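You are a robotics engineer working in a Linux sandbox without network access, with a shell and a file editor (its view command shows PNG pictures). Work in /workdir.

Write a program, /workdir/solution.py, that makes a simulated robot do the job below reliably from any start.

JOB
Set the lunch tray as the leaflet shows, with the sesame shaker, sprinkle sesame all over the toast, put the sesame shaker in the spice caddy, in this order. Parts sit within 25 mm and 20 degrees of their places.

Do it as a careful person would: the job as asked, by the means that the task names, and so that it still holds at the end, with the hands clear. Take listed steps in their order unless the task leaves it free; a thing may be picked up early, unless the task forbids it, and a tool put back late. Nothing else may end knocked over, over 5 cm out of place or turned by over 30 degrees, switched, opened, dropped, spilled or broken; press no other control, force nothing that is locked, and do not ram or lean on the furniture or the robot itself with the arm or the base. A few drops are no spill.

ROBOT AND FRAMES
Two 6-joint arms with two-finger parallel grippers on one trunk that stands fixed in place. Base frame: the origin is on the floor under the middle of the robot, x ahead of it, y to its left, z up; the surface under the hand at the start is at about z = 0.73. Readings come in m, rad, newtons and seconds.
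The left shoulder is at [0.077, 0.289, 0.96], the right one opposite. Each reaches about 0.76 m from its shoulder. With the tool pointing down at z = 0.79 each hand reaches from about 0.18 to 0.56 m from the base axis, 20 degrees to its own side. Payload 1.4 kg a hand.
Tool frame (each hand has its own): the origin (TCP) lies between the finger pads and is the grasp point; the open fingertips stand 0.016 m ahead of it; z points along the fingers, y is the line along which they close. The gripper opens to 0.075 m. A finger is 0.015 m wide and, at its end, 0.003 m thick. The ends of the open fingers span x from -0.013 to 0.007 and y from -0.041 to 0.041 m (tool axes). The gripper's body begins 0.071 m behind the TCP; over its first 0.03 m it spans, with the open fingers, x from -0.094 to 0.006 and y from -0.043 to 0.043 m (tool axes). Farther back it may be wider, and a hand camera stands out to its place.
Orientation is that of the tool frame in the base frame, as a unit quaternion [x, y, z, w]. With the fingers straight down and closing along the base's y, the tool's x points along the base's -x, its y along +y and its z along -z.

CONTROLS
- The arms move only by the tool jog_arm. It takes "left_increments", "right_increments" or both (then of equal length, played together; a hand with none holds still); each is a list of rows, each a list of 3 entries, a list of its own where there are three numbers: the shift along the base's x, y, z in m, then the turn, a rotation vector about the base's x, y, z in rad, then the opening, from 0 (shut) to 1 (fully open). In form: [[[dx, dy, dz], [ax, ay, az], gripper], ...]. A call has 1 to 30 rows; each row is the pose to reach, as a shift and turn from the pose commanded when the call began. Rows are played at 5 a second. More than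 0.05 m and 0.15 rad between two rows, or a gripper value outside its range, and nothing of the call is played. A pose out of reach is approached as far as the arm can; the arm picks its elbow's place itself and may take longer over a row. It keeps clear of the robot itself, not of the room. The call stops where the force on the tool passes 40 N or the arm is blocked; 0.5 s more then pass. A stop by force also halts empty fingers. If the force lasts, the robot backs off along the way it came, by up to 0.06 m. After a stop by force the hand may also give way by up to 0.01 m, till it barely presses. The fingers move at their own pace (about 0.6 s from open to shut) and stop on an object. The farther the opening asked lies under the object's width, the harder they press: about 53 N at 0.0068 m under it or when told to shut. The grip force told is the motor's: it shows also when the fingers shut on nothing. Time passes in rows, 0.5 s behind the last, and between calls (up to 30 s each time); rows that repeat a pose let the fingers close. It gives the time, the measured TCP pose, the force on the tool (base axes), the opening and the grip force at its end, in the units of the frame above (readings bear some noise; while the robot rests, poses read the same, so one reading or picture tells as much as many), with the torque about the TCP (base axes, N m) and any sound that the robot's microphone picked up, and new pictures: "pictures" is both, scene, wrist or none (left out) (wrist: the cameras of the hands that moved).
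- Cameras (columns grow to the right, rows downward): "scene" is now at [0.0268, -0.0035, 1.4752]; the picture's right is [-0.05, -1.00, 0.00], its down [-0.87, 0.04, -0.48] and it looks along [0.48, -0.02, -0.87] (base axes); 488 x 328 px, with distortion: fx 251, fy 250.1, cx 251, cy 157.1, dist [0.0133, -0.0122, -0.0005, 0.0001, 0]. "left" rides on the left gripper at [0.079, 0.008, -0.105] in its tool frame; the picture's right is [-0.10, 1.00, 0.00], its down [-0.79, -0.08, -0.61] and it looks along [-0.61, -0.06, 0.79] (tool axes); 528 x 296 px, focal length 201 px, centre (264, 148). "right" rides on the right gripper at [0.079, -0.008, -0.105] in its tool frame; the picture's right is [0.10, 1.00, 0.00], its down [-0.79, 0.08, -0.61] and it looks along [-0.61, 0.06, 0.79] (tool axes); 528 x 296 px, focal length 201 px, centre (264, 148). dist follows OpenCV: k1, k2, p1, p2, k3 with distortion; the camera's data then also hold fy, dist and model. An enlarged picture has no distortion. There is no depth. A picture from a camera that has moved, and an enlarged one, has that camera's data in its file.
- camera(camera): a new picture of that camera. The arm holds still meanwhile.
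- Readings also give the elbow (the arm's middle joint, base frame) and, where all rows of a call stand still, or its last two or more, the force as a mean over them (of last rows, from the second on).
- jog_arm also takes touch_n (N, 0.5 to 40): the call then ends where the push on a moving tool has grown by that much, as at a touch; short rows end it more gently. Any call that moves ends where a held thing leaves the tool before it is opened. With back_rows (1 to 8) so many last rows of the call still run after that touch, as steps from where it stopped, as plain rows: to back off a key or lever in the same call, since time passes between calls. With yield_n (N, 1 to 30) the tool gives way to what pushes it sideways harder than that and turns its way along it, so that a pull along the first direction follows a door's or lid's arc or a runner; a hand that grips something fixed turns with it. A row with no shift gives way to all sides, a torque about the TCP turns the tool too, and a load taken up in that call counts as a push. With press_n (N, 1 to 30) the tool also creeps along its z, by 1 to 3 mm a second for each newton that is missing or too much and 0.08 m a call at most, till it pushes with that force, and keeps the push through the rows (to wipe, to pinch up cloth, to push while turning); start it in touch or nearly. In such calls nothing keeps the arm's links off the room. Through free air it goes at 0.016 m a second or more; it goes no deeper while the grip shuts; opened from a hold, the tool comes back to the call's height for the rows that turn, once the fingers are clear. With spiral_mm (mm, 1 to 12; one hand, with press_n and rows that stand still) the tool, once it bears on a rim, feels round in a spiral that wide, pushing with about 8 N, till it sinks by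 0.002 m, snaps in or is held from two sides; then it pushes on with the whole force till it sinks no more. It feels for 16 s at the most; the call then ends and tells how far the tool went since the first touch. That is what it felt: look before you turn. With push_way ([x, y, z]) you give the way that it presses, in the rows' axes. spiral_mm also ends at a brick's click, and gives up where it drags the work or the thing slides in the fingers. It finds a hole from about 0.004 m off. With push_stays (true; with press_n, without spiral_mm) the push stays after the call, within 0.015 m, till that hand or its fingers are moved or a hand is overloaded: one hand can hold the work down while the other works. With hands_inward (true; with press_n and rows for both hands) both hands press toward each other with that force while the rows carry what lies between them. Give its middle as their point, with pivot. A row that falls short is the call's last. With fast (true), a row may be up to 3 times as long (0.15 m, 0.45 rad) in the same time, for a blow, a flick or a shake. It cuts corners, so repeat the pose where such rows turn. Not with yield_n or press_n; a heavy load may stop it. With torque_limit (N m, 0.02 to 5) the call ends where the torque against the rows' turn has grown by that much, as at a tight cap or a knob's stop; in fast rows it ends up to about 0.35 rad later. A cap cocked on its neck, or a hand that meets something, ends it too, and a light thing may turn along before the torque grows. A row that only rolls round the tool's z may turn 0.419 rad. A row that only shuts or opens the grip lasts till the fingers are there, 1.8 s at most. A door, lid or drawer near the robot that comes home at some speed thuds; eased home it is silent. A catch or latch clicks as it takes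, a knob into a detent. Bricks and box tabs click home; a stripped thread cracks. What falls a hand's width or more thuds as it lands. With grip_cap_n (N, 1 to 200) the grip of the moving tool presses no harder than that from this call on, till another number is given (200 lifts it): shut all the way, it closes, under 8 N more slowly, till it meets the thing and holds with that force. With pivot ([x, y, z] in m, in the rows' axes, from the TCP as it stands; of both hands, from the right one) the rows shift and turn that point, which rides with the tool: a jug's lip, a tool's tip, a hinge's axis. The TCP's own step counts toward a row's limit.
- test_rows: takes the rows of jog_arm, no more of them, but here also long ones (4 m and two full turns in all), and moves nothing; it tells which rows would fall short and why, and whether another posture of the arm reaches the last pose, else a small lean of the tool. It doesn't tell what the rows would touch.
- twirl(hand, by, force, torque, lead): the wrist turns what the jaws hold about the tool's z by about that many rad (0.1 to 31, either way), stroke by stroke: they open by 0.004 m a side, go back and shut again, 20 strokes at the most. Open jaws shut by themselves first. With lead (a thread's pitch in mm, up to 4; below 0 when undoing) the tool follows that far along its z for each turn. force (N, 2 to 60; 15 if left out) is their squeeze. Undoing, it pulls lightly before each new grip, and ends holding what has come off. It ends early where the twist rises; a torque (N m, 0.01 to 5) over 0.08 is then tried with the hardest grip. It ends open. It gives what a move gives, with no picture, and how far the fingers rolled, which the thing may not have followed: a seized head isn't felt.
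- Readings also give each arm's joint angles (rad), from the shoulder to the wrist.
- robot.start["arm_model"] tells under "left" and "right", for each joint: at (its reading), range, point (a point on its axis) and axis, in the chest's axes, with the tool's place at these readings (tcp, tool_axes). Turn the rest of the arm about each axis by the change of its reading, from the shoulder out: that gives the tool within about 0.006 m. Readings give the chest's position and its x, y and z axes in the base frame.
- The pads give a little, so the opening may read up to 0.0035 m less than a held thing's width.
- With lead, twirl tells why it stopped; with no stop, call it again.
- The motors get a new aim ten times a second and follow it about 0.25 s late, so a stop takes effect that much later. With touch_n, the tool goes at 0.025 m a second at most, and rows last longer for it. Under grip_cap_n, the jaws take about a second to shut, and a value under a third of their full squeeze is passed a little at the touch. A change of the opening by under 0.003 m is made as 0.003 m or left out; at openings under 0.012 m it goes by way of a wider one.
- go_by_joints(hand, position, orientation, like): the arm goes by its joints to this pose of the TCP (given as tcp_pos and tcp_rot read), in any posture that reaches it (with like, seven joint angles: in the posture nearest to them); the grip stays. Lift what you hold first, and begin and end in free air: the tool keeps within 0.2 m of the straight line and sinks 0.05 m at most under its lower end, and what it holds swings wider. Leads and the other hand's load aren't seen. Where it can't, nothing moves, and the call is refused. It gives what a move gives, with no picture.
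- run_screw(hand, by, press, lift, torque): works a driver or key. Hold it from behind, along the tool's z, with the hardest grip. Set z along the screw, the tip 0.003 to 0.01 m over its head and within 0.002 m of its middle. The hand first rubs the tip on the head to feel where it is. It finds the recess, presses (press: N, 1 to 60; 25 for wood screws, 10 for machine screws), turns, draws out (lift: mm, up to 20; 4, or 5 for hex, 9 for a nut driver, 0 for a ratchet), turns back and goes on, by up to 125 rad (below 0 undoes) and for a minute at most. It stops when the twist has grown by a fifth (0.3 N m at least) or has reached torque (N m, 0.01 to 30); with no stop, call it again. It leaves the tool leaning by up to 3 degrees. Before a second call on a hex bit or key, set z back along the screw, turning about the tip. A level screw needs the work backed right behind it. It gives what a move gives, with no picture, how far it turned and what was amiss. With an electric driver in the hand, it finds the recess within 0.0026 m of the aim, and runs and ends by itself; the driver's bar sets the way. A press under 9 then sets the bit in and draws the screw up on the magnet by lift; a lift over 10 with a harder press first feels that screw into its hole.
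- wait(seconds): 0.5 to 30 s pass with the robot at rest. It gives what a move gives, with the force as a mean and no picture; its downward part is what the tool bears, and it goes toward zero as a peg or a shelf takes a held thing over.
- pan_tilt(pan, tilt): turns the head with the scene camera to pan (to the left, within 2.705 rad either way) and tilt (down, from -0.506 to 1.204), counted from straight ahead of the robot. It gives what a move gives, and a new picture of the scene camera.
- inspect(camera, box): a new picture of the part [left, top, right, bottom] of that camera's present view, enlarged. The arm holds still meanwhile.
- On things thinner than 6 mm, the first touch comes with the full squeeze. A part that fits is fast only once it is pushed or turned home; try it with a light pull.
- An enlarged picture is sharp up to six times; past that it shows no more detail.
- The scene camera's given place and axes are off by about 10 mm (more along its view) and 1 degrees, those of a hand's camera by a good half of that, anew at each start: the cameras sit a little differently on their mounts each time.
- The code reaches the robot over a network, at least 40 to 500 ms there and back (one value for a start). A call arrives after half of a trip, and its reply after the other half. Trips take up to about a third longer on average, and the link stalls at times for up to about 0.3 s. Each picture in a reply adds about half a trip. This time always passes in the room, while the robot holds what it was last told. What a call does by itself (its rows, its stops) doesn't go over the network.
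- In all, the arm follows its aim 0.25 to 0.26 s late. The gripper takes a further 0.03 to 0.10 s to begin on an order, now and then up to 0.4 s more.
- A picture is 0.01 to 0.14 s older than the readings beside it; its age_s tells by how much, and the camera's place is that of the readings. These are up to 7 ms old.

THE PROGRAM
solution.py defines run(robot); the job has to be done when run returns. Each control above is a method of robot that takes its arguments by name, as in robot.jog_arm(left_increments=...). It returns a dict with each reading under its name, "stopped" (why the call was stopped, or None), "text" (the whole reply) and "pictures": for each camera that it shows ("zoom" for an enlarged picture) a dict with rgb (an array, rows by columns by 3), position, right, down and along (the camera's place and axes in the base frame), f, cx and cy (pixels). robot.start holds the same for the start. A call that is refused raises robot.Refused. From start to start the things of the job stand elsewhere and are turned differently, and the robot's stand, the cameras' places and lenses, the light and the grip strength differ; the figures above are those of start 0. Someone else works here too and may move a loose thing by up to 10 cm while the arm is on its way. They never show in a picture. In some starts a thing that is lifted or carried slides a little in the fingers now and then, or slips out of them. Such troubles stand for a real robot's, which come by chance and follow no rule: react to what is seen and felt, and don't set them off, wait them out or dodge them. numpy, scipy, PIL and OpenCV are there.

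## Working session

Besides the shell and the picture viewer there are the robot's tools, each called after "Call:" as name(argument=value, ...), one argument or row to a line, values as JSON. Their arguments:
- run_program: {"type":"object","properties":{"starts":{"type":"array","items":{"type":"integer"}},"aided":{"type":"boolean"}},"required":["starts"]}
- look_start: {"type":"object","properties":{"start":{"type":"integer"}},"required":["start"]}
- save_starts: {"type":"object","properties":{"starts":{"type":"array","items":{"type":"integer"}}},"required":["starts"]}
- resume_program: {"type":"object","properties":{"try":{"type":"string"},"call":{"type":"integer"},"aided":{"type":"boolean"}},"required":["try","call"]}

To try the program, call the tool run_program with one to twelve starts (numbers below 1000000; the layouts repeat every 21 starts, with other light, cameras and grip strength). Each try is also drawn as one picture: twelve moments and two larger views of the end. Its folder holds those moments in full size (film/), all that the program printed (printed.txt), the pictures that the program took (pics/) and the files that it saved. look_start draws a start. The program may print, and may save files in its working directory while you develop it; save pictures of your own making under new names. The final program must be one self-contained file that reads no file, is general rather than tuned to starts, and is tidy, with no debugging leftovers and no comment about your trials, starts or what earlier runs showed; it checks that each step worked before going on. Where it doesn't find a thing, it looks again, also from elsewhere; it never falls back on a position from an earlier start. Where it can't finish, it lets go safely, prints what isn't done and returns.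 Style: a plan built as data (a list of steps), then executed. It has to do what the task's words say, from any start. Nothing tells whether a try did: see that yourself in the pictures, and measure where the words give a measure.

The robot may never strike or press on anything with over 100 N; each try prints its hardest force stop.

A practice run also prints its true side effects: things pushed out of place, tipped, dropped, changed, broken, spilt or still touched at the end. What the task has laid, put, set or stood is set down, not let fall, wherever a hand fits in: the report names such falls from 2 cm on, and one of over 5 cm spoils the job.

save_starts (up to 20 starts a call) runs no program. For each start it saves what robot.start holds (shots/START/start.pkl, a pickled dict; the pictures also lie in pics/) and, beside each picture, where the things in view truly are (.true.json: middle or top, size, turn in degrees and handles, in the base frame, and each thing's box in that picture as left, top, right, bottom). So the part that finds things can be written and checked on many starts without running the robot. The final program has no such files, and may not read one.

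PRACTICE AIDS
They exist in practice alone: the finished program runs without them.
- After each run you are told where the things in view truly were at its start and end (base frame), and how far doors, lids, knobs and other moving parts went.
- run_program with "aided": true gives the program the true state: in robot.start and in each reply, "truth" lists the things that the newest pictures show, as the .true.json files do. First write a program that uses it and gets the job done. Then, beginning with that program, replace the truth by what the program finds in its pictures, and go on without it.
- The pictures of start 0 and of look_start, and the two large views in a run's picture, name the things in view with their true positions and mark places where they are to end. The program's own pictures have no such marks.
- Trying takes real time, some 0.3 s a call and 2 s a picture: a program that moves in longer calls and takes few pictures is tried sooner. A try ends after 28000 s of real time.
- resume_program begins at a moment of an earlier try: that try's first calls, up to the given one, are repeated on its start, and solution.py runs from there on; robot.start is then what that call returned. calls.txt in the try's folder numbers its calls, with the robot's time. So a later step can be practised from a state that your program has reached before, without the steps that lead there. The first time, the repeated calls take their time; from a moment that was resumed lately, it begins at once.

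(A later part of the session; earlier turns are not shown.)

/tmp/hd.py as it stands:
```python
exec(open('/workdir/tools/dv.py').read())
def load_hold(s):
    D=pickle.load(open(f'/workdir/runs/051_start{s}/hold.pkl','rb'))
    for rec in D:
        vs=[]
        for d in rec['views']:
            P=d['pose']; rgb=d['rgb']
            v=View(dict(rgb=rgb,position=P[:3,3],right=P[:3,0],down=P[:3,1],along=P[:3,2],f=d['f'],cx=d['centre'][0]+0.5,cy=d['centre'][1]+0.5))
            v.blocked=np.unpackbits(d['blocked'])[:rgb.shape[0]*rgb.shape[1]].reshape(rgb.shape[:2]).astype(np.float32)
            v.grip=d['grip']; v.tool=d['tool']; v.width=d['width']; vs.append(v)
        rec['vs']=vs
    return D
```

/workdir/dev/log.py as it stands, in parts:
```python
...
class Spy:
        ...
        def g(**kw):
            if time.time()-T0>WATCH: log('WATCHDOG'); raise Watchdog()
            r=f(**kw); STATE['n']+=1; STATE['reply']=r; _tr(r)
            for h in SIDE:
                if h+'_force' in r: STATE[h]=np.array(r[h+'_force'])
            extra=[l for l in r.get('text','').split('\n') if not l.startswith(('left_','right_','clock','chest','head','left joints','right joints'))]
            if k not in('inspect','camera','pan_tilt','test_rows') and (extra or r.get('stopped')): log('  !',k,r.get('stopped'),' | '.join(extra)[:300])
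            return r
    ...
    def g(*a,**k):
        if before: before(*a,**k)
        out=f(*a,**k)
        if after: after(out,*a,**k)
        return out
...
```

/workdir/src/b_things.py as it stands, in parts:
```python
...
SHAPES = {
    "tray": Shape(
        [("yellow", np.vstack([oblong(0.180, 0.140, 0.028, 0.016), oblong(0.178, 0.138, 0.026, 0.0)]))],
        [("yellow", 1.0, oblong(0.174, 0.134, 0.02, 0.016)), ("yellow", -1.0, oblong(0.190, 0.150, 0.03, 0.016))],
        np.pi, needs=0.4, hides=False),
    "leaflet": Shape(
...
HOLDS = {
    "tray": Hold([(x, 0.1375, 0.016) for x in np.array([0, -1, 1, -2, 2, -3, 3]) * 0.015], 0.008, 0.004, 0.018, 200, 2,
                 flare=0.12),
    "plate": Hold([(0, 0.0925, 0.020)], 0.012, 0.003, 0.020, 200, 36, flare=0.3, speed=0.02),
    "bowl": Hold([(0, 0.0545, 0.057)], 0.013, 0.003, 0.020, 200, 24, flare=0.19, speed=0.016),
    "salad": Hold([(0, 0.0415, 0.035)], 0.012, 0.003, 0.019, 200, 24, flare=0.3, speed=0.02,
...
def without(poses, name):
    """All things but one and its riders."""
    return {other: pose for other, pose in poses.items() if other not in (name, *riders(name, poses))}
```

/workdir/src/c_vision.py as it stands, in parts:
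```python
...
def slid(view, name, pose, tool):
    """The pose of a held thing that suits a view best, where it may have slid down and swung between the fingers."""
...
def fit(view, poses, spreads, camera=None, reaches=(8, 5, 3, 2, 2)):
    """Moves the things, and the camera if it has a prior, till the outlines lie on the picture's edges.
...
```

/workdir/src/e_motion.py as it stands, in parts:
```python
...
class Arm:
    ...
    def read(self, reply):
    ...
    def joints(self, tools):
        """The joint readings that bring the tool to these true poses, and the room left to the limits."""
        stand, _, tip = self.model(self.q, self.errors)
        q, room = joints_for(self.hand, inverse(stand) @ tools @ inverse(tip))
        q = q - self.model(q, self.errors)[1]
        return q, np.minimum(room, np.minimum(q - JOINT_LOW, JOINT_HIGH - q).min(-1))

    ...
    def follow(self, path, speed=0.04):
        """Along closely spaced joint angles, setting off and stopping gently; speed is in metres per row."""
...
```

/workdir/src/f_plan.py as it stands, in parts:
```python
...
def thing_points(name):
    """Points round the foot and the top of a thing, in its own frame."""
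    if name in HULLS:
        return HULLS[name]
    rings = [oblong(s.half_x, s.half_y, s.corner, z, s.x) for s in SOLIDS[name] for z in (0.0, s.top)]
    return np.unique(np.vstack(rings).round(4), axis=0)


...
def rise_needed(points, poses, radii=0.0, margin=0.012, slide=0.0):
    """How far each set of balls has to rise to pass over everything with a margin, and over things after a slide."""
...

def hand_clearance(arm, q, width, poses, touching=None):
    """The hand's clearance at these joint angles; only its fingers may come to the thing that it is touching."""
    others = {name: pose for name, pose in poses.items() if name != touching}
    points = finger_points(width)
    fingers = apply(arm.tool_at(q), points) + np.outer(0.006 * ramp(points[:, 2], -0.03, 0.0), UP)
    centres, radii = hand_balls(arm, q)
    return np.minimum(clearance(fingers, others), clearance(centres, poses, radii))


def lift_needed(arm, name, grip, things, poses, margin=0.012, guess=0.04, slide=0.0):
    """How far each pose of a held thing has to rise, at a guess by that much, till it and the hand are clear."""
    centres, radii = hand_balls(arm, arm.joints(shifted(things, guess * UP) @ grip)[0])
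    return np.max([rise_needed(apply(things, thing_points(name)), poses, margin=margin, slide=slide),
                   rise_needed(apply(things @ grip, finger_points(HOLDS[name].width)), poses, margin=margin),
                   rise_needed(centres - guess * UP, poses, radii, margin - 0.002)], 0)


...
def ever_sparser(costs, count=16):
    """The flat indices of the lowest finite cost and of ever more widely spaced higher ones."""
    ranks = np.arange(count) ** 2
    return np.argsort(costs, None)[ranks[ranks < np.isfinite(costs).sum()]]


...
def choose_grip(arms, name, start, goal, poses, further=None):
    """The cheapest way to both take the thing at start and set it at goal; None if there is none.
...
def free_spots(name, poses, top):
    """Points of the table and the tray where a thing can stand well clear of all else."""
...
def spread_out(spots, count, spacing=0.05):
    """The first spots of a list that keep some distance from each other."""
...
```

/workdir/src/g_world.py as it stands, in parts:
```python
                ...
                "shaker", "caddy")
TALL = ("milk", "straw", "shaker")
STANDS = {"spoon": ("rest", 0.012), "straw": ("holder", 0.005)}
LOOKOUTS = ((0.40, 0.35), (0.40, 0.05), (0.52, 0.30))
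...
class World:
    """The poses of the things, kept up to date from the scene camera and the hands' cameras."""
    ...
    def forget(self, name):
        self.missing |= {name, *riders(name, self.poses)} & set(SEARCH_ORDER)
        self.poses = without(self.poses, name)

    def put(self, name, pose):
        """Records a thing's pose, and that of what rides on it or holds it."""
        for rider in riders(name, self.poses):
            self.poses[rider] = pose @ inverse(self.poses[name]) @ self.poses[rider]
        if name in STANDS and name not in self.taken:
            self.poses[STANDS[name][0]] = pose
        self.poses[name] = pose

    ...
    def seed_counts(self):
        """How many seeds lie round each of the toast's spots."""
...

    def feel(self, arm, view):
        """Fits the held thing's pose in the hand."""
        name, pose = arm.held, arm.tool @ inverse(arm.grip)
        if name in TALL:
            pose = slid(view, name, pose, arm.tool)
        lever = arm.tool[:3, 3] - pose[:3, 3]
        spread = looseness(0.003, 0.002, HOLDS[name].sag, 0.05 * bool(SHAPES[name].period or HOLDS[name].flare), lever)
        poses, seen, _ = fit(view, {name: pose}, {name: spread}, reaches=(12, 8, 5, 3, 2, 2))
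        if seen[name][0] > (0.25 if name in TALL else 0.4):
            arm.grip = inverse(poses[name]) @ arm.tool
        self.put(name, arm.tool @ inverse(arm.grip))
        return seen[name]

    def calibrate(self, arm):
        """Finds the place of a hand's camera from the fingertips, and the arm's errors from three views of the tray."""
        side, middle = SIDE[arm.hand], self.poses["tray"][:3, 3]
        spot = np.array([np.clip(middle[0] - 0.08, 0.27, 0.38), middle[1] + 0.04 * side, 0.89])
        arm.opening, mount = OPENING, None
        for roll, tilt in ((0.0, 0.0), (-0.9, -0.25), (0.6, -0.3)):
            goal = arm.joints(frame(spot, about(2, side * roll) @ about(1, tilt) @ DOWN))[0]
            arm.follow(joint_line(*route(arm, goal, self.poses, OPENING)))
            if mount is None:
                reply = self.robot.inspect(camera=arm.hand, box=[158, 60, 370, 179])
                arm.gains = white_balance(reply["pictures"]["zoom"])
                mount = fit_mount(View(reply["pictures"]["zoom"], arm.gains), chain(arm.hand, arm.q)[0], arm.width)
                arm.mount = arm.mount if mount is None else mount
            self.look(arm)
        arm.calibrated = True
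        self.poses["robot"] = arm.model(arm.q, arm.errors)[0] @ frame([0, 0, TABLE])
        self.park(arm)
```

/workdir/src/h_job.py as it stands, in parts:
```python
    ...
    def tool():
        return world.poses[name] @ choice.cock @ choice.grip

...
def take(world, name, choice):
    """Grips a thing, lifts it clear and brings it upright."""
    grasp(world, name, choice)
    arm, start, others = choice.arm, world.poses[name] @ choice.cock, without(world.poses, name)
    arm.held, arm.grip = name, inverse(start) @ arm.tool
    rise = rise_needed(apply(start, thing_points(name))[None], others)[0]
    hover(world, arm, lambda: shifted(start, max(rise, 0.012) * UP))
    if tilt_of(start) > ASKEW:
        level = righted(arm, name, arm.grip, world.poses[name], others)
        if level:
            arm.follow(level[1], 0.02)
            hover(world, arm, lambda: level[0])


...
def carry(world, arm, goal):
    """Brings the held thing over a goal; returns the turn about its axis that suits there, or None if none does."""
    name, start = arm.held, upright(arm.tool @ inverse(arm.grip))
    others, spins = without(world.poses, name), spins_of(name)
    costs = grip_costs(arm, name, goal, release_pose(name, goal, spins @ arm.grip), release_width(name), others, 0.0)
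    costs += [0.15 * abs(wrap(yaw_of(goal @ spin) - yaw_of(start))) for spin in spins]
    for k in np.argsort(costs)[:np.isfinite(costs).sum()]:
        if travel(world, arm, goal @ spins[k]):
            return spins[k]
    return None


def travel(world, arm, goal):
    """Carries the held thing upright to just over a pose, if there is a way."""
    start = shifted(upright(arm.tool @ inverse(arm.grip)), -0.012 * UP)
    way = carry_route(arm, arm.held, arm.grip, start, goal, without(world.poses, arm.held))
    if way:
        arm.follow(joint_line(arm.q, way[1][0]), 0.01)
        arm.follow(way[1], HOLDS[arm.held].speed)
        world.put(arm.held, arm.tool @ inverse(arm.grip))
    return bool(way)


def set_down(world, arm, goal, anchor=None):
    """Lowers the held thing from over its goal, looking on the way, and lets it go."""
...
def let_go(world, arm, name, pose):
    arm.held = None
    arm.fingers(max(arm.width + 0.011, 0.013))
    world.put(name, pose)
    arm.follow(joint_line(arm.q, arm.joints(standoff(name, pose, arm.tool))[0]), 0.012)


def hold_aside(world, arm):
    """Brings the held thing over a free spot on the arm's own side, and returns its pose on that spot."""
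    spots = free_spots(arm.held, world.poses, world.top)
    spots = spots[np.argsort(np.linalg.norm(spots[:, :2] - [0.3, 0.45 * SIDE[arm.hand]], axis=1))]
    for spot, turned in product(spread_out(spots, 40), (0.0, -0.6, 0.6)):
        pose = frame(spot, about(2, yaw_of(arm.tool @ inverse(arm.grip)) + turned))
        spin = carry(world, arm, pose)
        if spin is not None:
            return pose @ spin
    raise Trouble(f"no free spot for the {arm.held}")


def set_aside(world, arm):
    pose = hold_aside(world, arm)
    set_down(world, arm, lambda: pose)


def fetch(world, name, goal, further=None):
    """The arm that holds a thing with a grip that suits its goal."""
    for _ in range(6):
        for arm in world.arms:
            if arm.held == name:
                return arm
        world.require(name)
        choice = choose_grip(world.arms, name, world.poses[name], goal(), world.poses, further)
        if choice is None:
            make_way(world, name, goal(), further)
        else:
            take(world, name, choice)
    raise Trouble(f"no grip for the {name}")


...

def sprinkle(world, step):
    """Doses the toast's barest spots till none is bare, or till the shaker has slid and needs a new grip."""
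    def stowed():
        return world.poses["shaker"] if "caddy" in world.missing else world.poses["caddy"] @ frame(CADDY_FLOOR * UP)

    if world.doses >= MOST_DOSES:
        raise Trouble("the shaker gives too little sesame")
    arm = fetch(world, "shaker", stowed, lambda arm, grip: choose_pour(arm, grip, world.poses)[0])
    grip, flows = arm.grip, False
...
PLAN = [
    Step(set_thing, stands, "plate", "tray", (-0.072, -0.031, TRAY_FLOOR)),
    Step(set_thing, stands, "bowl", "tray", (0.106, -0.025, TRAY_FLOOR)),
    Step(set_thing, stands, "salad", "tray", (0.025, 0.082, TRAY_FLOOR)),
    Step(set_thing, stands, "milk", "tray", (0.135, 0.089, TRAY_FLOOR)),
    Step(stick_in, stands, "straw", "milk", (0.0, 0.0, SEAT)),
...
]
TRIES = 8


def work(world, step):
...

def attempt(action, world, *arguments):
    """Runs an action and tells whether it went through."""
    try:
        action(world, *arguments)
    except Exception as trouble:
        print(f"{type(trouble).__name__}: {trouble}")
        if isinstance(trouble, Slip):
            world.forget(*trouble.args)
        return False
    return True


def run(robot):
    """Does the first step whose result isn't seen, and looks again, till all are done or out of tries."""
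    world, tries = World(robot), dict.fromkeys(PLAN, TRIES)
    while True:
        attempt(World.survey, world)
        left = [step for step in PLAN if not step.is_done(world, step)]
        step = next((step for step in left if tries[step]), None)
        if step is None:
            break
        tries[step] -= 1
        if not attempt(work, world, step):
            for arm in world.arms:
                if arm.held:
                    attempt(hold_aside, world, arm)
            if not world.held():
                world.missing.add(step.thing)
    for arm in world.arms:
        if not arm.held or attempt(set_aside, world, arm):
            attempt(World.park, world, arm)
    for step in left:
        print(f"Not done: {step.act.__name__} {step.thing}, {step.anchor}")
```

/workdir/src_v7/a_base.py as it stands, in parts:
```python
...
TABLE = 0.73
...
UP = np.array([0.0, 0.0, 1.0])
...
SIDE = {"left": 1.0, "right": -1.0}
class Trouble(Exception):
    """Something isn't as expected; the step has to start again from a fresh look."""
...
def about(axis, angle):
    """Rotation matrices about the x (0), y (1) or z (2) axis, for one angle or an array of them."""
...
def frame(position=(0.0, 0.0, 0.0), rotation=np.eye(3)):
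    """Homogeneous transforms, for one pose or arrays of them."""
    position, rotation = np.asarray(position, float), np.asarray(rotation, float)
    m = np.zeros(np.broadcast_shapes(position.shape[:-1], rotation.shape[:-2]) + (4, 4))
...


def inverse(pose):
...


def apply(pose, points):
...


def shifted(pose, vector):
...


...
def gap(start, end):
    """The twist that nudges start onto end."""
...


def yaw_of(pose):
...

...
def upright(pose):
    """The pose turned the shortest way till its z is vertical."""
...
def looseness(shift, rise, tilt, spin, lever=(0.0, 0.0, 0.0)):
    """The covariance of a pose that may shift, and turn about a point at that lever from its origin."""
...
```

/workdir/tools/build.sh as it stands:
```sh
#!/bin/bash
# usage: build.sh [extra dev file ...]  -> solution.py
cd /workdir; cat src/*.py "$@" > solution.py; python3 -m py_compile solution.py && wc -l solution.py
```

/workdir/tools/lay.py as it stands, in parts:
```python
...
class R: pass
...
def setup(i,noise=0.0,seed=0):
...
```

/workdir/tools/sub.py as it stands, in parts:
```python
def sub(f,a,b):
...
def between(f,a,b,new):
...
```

View /tmp/a.png

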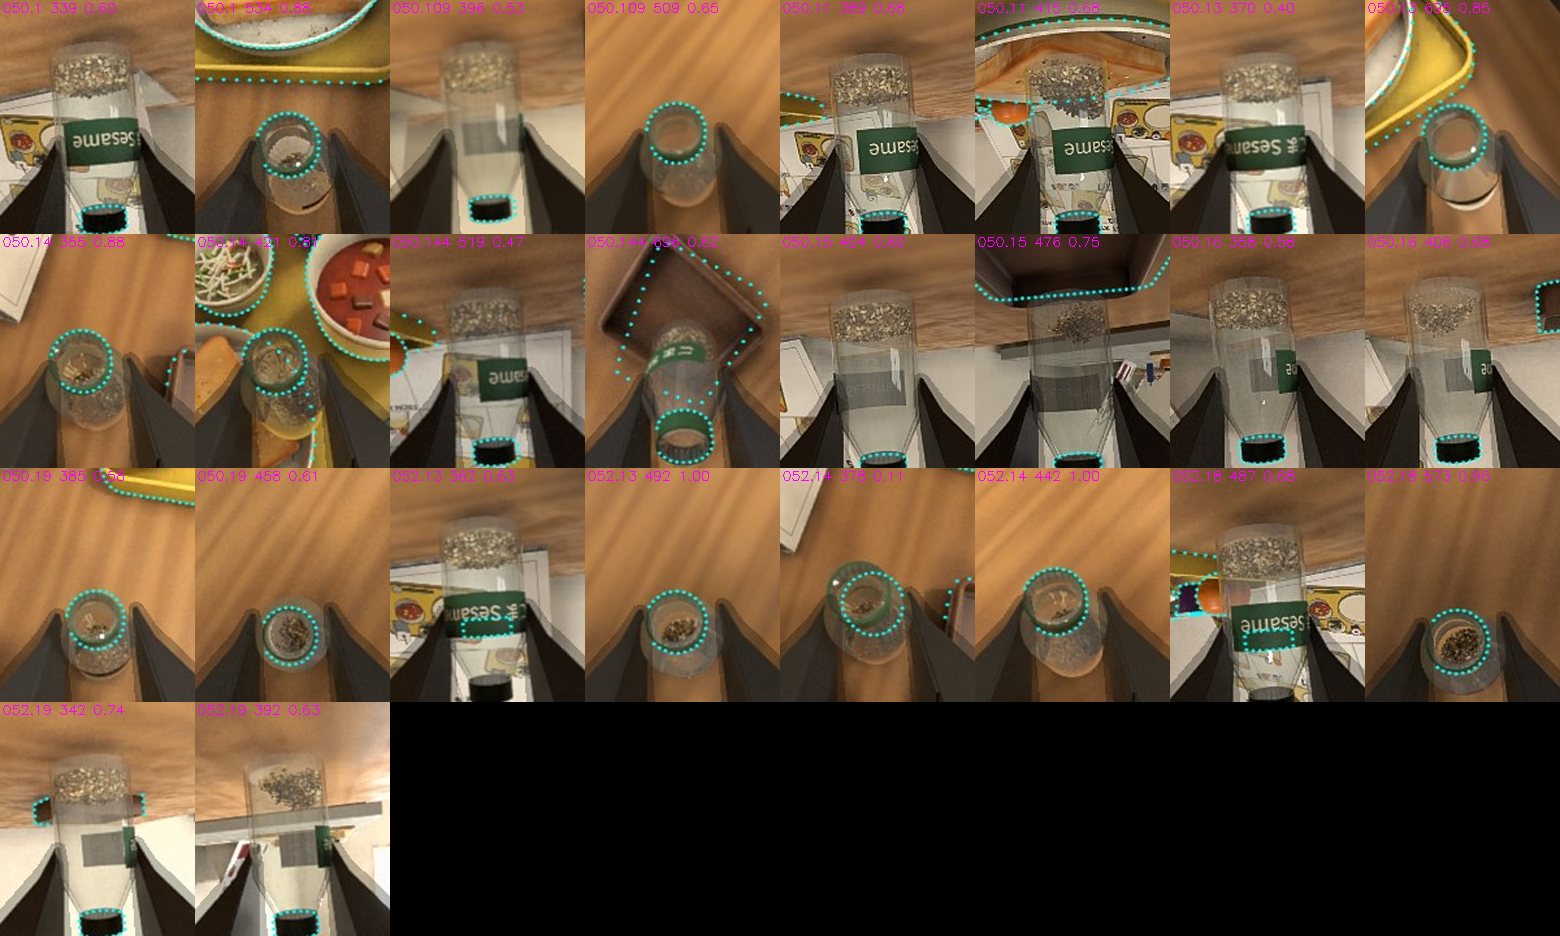

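```bash
cd /workdir; cp -r src src_v8; python3 - <<'E'
exec(open('tools/sub.py').read())
sub('g_world.py','TALL = ("milk", "straw", "shaker")\n','')
between('g_world.py','    def feel(self','    def calibrate(','''    def feel(self, arm, view):
        """Fits the held thing's pose in the hand. A shaker whose collar isn't where it was is sought farther off."""
        name, pose = arm.held, arm.tool @ inverse(arm.grip)
        spread = looseness(0.003, 0.002, HOLDS[name].sag, 0.05 * bool(SHAPES[name].period or HOLDS[name].flare),
                           lever=arm.tool[:3, 3] - pose[:3, 3])
        poses, seen, _ = fit(view, {name: pose}, {name: spread}, reaches=IN_HAND)
        if name == "shaker" and seen[name][0] < 0.3:
            poses, seen, _ = fit(view, {name: slid(view, name, pose, arm.tool)}, {name: spread}, reaches=IN_HAND)
        if seen[name][0] > 0.4:
            arm.grip = inverse(poses[name]) @ arm.tool
        self.put(name, arm.tool @ inverse(arm.grip))
        return seen[name]

''')
sub('g_world.py','STANDS = {','IN_HAND = (12, 8, 5, 3, 2, 2)  # how far the edges of a held thing are sought, in pixels\nSTANDS = {')
sub('f_plan.py','''def hand_clearance(''','''def thing_rise(name, things, poses, margin=0.012, slide=0.0):
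    """How far each pose of a thing has to rise to be clear. It may stand right at the robot, so that gets no margin."""
    poses = dict(poses, robot=shifted(poses["robot"], [-margin - 0.008, 0.0, 0.0]))
    return rise_needed(apply(things, thing_points(name)), poses, margin=margin, slide=slide)


def hand_clearance(''')
sub('f_plan.py','rise_needed(apply(things, thing_points(name)), poses, margin=margin, slide=slide),\n                   rise','thing_rise(name, things, poses, margin, slide),\n                   rise')
sub('h_job.py','rise = rise_needed(apply(start, thing_points(name))[None], others)[0]','rise = thing_rise(name, start[None], others)[0]')
sub('h_job.py','''    start = shifted(upright(arm.tool @ inverse(arm.grip)), -0.012 * UP)
''','''    start = upright(arm.tool @ inverse(arm.grip))
    start[2, 3] = min(start[2, 3] - 0.012, TABLE + 0.03)
''')
sub('h_job.py','for k in np.argsort(costs)[:np.isfinite(costs).sum()]:','for k in ever_sparser(costs, 5):')
between('h_job.py','def hold_aside(','def fetch(','''def hold_aside(world, arm):
    """Brings the held thing over a free spot on the arm's own side; returns its pose there, or None if it can't."""
    spots = free_spots(arm.held, world.poses, world.top)
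    spots = spots[np.argsort(np.linalg.norm(spots[:, :2] - [0.3, 0.45 * SIDE[arm.hand]], axis=1))]
    for spot, turned in product(spread_out(spots, 40), (0.0, -0.6, 0.6)):
        pose = frame(spot, about(2, yaw_of(arm.tool @ inverse(arm.grip)) + turned))
        spin = carry(world, arm, pose)
        if spin is not None:
            return pose @ spin
    return None


def set_aside(world, arm):
    """Sets the held thing down on a free spot or, if there is no way to one, under where it hangs."""
    name, pose = arm.held, hold_aside(world, arm)
    if pose is not None:
        set_down(world, arm, lambda: pose)
        return
    pose = arm.tool @ inverse(arm.grip)
    way = min(lift_needed(arm, name, arm.grip, pose[None], without(world.poses, name), 0.001, 0.0)[0], 0.0) * UP
    arm.follow(arm.joints(shifted(arm.tool, np.linspace(0 * way, way, 12)))[0], 0.008)
    let_go(world, arm, name, shifted(pose, way))
    world.forget(name)


''')
sub('h_job.py','''def sprinkle(''','''def count_seeds(world, arm):
    """Holds the shaker out of the way and counts the seeds round each of the toast's spots."""
    if hold_aside(world, arm) is None:
        raise Trouble("the shaker can't be held clear of the toast")
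    return world.seed_counts()


def sprinkle(''')
sub('h_job.py','''    hold_aside(world, arm)
    counts = world.seed_counts()
''','''    counts = count_seeds(world, arm)
''')
sub('h_job.py','''        hold_aside(world, arm)
        before, counts = counts, world.seed_counts()
''','''        before, counts = counts, count_seeds(world, arm)
''')
sub('h_job.py','''def attempt(''','''def recover(world, arm, regrip):
    """Clears the view after a failed try; what the hand holds is kept, unless a new grip is called for."""
    if regrip or hold_aside(world, arm) is None:
        set_aside(world, arm)


def attempt(''')
sub('h_job.py','''                    attempt(hold_aside, world, arm)
''','''                    attempt(recover, world, arm, tries[step] in REGRIP_AT)
''')
sub('h_job.py','TRIES = 8\n','TRIES = 8\nREGRIP_AT = (5, 2)  # with so many tries left, a thing that is still in the hand is taken anew\n')
E
cat /tmp/l1.py; cat tools/kin.py | head -70; cat /tmp/kk.sh
```

```text
exec(open('/workdir/tools/lay.py').read())
for i in map(int,sys.argv[1:]):
    P,arms=setup(i,1.0,i); s=''
    for st in PLAN[:7]+PLAN[8:9]:
        goal=P[st.anchor]@frame(st.place)
        if st.thing in('milk','straw','mandarin','jelly','spoon'):
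            r=[]
            for sl in (0.012,None):
                h=HOLDS[st.thing]
                if sl: HOLDS[st.thing]=h._replace(slide=sl)
                c=choose_grip(arms,st.thing,P[st.thing],goal,P,sight_cost if st.thing=='straw' else None); HOLDS[st.thing]=h
                r.append('%.1f'%c.cost if c else 'NO')
            s+=' %s %s'%(st.thing[:3],'>'.join(r))
        if st.thing=='plate': P['toast']=goal@frame(rotation=about(2,0.4))
        P[st.thing]=goal
    print(i,s,flush=True)
exec(open('/workdir/tools/lay.py').read())
# kinematic dry run of the shaker stage
def _play(self,joints,rests=2,**o):
    start=chain(self.hand,self.q)[0]; last=start
    for q in joints:
        t=chain(self.hand,q)[0]; g=gap(last,t); last=t
        k=3 if o.get('fast') else 1
        if np.linalg.norm(g[:3])>0.046*k or np.linalg.norm(g[3:])>0.12*k: print('   BIG ROW',g)
    self.q=np.array(joints[-1])
Arm.play=_play
def _look(w,arm,target=None):
    if arm.held: w.put(arm.held,arm.tool@inverse(arm.grip))
World.look=_look
def world_for(i,seed):
    P,arms=setup(i,1.0,seed); P=laid(P)
    if i==5:
        for k in ['tray','toast']+[x.thing for x in PLAN[:7]+PLAN[8:9]]: P[k]=shifted(P[k],[0.04,0,0])
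    w=World.__new__(World); w.arms=arms; w.poses=P; w.missing=set(); w.taken={'straw','spoon'}; w.top=np.ones((272,146),np.float32)
    w.top[:, :int((P['tray'][0,3]-0.16-0.15)/0.005)]=0
    return w
def grab(w,c):
    a=c.arm; a.held,a.grip='shaker',c.grip; a.q=a.joints(shifted(w.poses['shaker'],0.012*UP)@c.grip)[0]; return a
if __name__=='__main__':
  for i in map(int,sys.argv[1:]):
    w=world_for(i,i+int(os.environ.get('SEED',0))); P=w.poses; s=''
    cad=P['caddy']@frame(CADDY_FLOOR*UP); fur=lambda a,g: choose_pour(a,g,w.poses)[0]
    for rnd in range(2):
        c=choose_grip(w.arms,'shaker',w.poses['shaker'],cad,w.poses,fur)
        if not c:
            r=choose_relay(w.arms,'shaker',cad,w.poses,w.top,fur); s+=' relay'
            if r is None: s+=' NONE'; break
            w.poses['shaker']=r; c=choose_grip(w.arms,'shaker',r,cad,w.poses,fur)
        a=grab(w,c); s+=' |%s%.0f'%(a.hand[0],180-np.degrees(tilt_of(c.grip)))
        try:
            p=hold_aside(w,a); s+=' aside(%.2f %.2f)'%tuple(p[:2,3])
            for spots,tip in (([0,1,2,3,4],121),([5,6,7,8],130),([3],136),([1,2],126)):
                tips=np.radians(tip+np.arange(len(spots))*1.2); way,most=farthest_pour(a,w.poses,tips[-1])
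                try: dose(w,a,way,np.array(spots),np.minimum(tips,most)); s+=' ok%.0f'%np.degrees(most)
                except Trouble as t: s+=' FAIL'
                p=hold_aside(w,a)
            q=a.q; s+=' cad' if carry(w,a,cad) is not None else ' NOCAD'
        except Trouble as t: s+=' TROUBLE %s'%t; break
        a.held=None; w.poses['shaker']=p
    print(i,s,flush=True)
cd /workdir; (timeout 560 python3 tools/kin.py 0 1 2 3 4 5 6 7 8 9 > /tmp/k1.txt 2>&1 &  timeout 560 python3 tools/kin.py 10 11 12 13 14 15 16 17 18 19 > /tmp/k2.txt 2>&1; wait); cat /tmp/k1.txt /tmp/k2.txt | sed 's/aside//g'
```

```bash
cd /workdir; tools/build.sh dev/log.py; head -12 tools/dv.py; head -30 tools/lay.py; cat > /tmp/h4.py <<'E'
exec(open('/tmp/hd.py').read())
def desc(p,ref,v):
    c=inverse(ref)@v.tool[:,3]; d=(p@c-v.tool[:,3])[:3]; g=gap(ref,p)
    return '(%3.0f %3.0f %3.0f)'%(d[2]*1000,d@np.cross(v.tool[:3,1],UP)*1000,np.degrees(g[3:]@v.tool[:3,1]))
class A: pass
for s in (109,144,13,15):
    for rec in load_hold(s):
        name=rec['name']
        if name!='shaker': continue
        print(s,name)
        for k,v in enumerate(rec['vs']):
            true=v.tool@inverse(v.grip)
            ref=v.tool@inverse(rec['grip']); R=upright(ref)@inverse(ref); v.pose=R@v.pose; v.tool=R@v.tool; ref=R@ref; true=R@true
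            a=A(); a.held=name; a.tool=v.tool; a.grip=rec['grip']; w=World.__new__(World); w.poses={}; w.taken=set()
            sh=w.feel(a,v)
            print('   true',desc(true,ref,v),'got',desc(w.poses[name],ref,v),'%.2f'%sh[0],'width %.4f'%v.width)
E
python3 /tmp/h4.py
```

```text
2309 solution.py
import sys,glob,pickle,time
sys.path[:0]=['/workdir/tools']
from mos import mosaic
import os
for _f in sorted(glob.glob('/workdir/src/*.py')): exec(compile(open(_f).read(),_f,'exec'))
np.set_printoptions(precision=3,suppress=True,linewidth=170)
NAMES={'tray':'lunch tray','plate':'toast plate','bowl':'goulash bowl','salad':'sprout salad dish','milk':'small milk pack','mandarin':'mandarin','jelly':'grape jelly cup','spoon':'school spoon','straw':'drinking straw','shaker':'sesame shaker','caddy':'caddy'}
def true_poses(T):
    P={}
    for k,n in NAMES.items():
        if n in T:
            t=T[n]; c=t.get('centre',t.get('top')); z=t['foot_top_z'][0] if 'foot_top_z' in t else 0.73
exec(open('/workdir/tools/dv.py').read())
import json
class R: pass
def layout(i):
    T={}
    for k in (i,105+i,126+i):
      for f in glob.glob(f'/workdir/shots/{k}/pics/*.true.json'):
        j=json.load(open(f)); j=j if isinstance(j,list) else j.get('things',j)
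        for t in j: T[t['name']]=t
    if i<10: T.update(pickle.load(open(f'/workdir/runs/007_start{i}/survey.pkl','rb'))['T'])
    return T
def setup(i,noise=0.0,seed=0):
    T=layout(i); P=true_poses(T); r=R(); r.start=pickle.load(open(f'/workdir/shots/{i}/start.pkl','rb'))
    arms=[Arm(r,h) for h in SIDE]; rng=np.random.default_rng(seed)
    for a in arms: a.errors=noise*rng.normal(size=24)*np.r_[[0.0057]*3,[0.009]*3,ERROR_SPREAD[6:18],np.zeros(6)]
    y=yaw_of(P['tray']); y=y if abs(wrap(y+np.radians(125)))<np.pi/2 else y+np.pi
    P['tray']=frame(P['tray'][:3,3],about(2,y)); P['robot']=frame([0,0,TABLE])
    P['toast']=P['plate']@frame(rotation=about(2,np.pi/2))
    P['rest']=P['spoon']; P['holder']=P['straw']
    if 'caddy' not in P: P['caddy']=frame([0.55,0.40,TABLE],about(2,-np.pi/2))
    if 'shaker' not in P: P['shaker']=shifted(P['caddy'],[0,-0.12,0])
    P['caddy'][2,3]=TABLE
    t=T.get('school lunch leaflet')
    P['leaflet']=frame([t['centre'][0]-0.095,t['centre'][1],TABLE],about(2,np.radians(t['yaw']))) if t else pickle.load(open('/workdir/dev/leaflets.pkl','rb'))[i]
    return P,arms
def laid(P):
    P=dict(P)
    for s in PLAN[:7]+PLAN[8:9]: P[s.thing]=P[s.anchor]@frame(s.place)
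    P['toast']=P['plate']@frame(rotation=about(2,0.4))
    return P
109 shaker
   true (  0  -0   0) got (  1  -1   0) 0.79 width 0.0409
   true (  1  -0 -15) got (  1  -1   0) 0.79 width 0.0409
   true (-14  -2   1) got (-13   1   0) 0.67 width 0.0403
   true ( -9   1  -0) got ( -8   2   0) 0.67 width 0.0403
   true ( -0  -1   8) got (  1  -0  -0) 0.63 width 0.0405
   true (-13  11 -26) got (-16   1   0) 0.72 width 0.0405
   true (-14   1  -0) got (-13  -0  -0) 0.83 width 0.0403
144 shaker
   true ( -0   0   0) got ( -1  -1  -0) 0.79 width 0.0408
   true (  1   1 -14) got ( -2  -0  -0) 0.74 width 0.0409
   true ( -3   2  -4) got (-32  -0  -0) 0.45 width 0.0246
13 shaker
   true (  0   0   0) got (  1   1   0) 0.65 width 0.0408
   true ( -1  -1  -9) got (  1  -1   0) 0.65 width 0.0408
   true (-15  -2  -1) got (-12  -1  -4) 0.85 width 0.0408
   true (-14   1  -0) got (-14   0   7) 0.68 width 0.0408
   true (  0  -0  16) got ( -0  -0   0) 0.75 width 0.0408
   true ( -6  -2 -23) got ( -4   0  -0) 0.50 width 0.0408
   true (-16  -3  -0) got (-14  -1  10) 0.89 width 0.0405
15 shaker
   true (  0   0   0) got ( -0   1   0) 0.67 width 0.0405
   true ( -1  -1   9) got ( -1  -0   0) 0.76 width 0.0405
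   true (-16  -1   3) got (-15  -0  -3) 0.90 width 0.0401
   true ( -5   0  -0) got ( -5   1  -0) 0.65 width 0.0405
   true ( -0  -2   3) got ( -8   1  -0) 0.60 width 0.0401
   true (-15   2  -6) got (-13  -0  -0) 0.70 width 0.0398
   true ( -9  -0   0) got ( -9  -0  -0) 0.76 width 0.0398
```

```bash
cd /workdir; cat > /tmp/l2.py <<'E'
exec(open('/workdir/tools/lay.py').read())
for i in map(int,sys.argv[1:]):
    P,arms=setup(i,1.0,i); s=''
    for st in PLAN[:7]+PLAN[8:9]:
        goal=P[st.anchor]@frame(st.place)
        c=choose_grip(arms,st.thing,P[st.thing],goal,P,sight_cost if st.thing=='straw' else None)
        s+=' %s %s'%(st.thing[:3],'%.1f'%c.cost if c else 'NO')
        if st.thing=='plate':
            s+=' (x %.3f rise %.0f)'%(P['plate'][0,3]-0.094,1000*thing_rise('plate',P['plate'][None],without(P,'plate'))[0])
            P['toast']=goal@frame(rotation=about(2,0.4))
        P[st.thing]=goal
    print(i,s,flush=True)
E
(timeout 500 python3 /tmp/l2.py 0 1 2 3 4 5 6 7 8 9 > /tmp/k1.txt 2>&1 & timeout 500 python3 /tmp/l2.py 10 11 12 13 14 15 16 17 18 19 > /tmp/k2.txt 2>&1; wait); cat /tmp/k1.txt /tmp/k2.txt
```

```text
0  pla 0.6 (x 0.272 rise 12) bow 0.2 sal 0.5 mil 0.5 str 1.1 man 1.5 jel 1.2 spo 1.6
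1  pla 0.5 (x 0.201 rise 12) bow 0.2 sal 0.3 mil 0.5 str 1.4 man 1.8 jel 1.2 spo 1.6
2  pla 0.5 (x 0.227 rise 12) bow 0.2 sal 0.3 mil 0.4 str 1.1 man 1.0 jel 0.9 spo 1.6
3  pla 0.6 (x 0.258 rise 12) bow 0.3 sal 0.3 mil 0.8 str 1.1 man 0.7 jel 0.5 spo NO
4  pla 0.5 (x 0.261 rise 12) bow 0.2 sal 0.3 mil 0.3 str 0.7 man 1.0 jel 1.3 spo 1.6
5  pla 0.5 (x 0.163 rise 12) bow 0.4 sal 0.3 mil 0.3 str 1.2 man 1.4 jel 1.4 spo NO
6  pla 0.5 (x 0.309 rise 12) bow 0.2 sal 18.4 mil 0.6 str 1.4 man NO jel NO spo 2.6
7  pla 0.5 (x 0.200 rise 12) bow 0.2 sal 0.3 mil 0.5 str 0.7 man 1.1 jel 0.7 spo 1.6
8  pla 0.5 (x 0.280 rise 12) bow 0.2 sal 0.5 mil 0.4 str 2.2 man 1.0 jel 1.7 spo 1.6
9  pla 0.5 (x 0.207 rise 12) bow 0.2 sal 0.3 mil 0.6 str 1.1 man 1.0 jel 0.8 spo 3.0
10  pla 0.5 (x 0.326 rise 12) bow 0.2 sal 0.3 mil 0.4 str 1.4 man NO jel 1.7 spo 1.9
11  pla 0.6 (x 0.251 rise 12) bow 0.2 sal 0.2 mil 3.2 str 1.1 man 0.8 jel 0.5 spo NO
12  pla 0.6 (x 0.254 rise 12) bow 0.2 sal 0.3 mil 1.0 str 1.4 man NO jel 1.9 spo 1.6
13  pla 0.6 (x 0.198 rise 12) bow 0.2 sal 0.5 mil 0.5 str 0.8 man 1.5 jel 1.6 spo 1.8
14  pla 0.5 (x 0.265 rise 12) bow 0.2 sal 0.3 mil 0.8 str 0.7 man 0.8 jel 1.1 spo 3.4
15  pla 0.5 (x 0.274 rise 12) bow 0.2 sal 0.5 mil 2.0 str 0.7 man 1.0 jel 0.7 spo 2.3
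16  pla 0.6 (x 0.271 rise 12) bow 0.2 sal 0.5 mil 0.7 str 1.1 man 2.1 jel 1.2 spo 2.4
17  pla 0.6 (x 0.326 rise 12) bow 0.2 sal 0.4 mil 0.4 str 1.4 man 2.2 jel 1.1 spo 2.4
18  pla 0.5 (x 0.205 rise 12) bow 0.3 sal 0.5 mil 5.7 str 1.2 man NO jel NO spo 1.6
19  pla 0.6 (x 0.205 rise 12) bow 0.2 sal 0.4 mil 0.5 str 0.7 man 1.4 jel 0.7 spo 1.8
```

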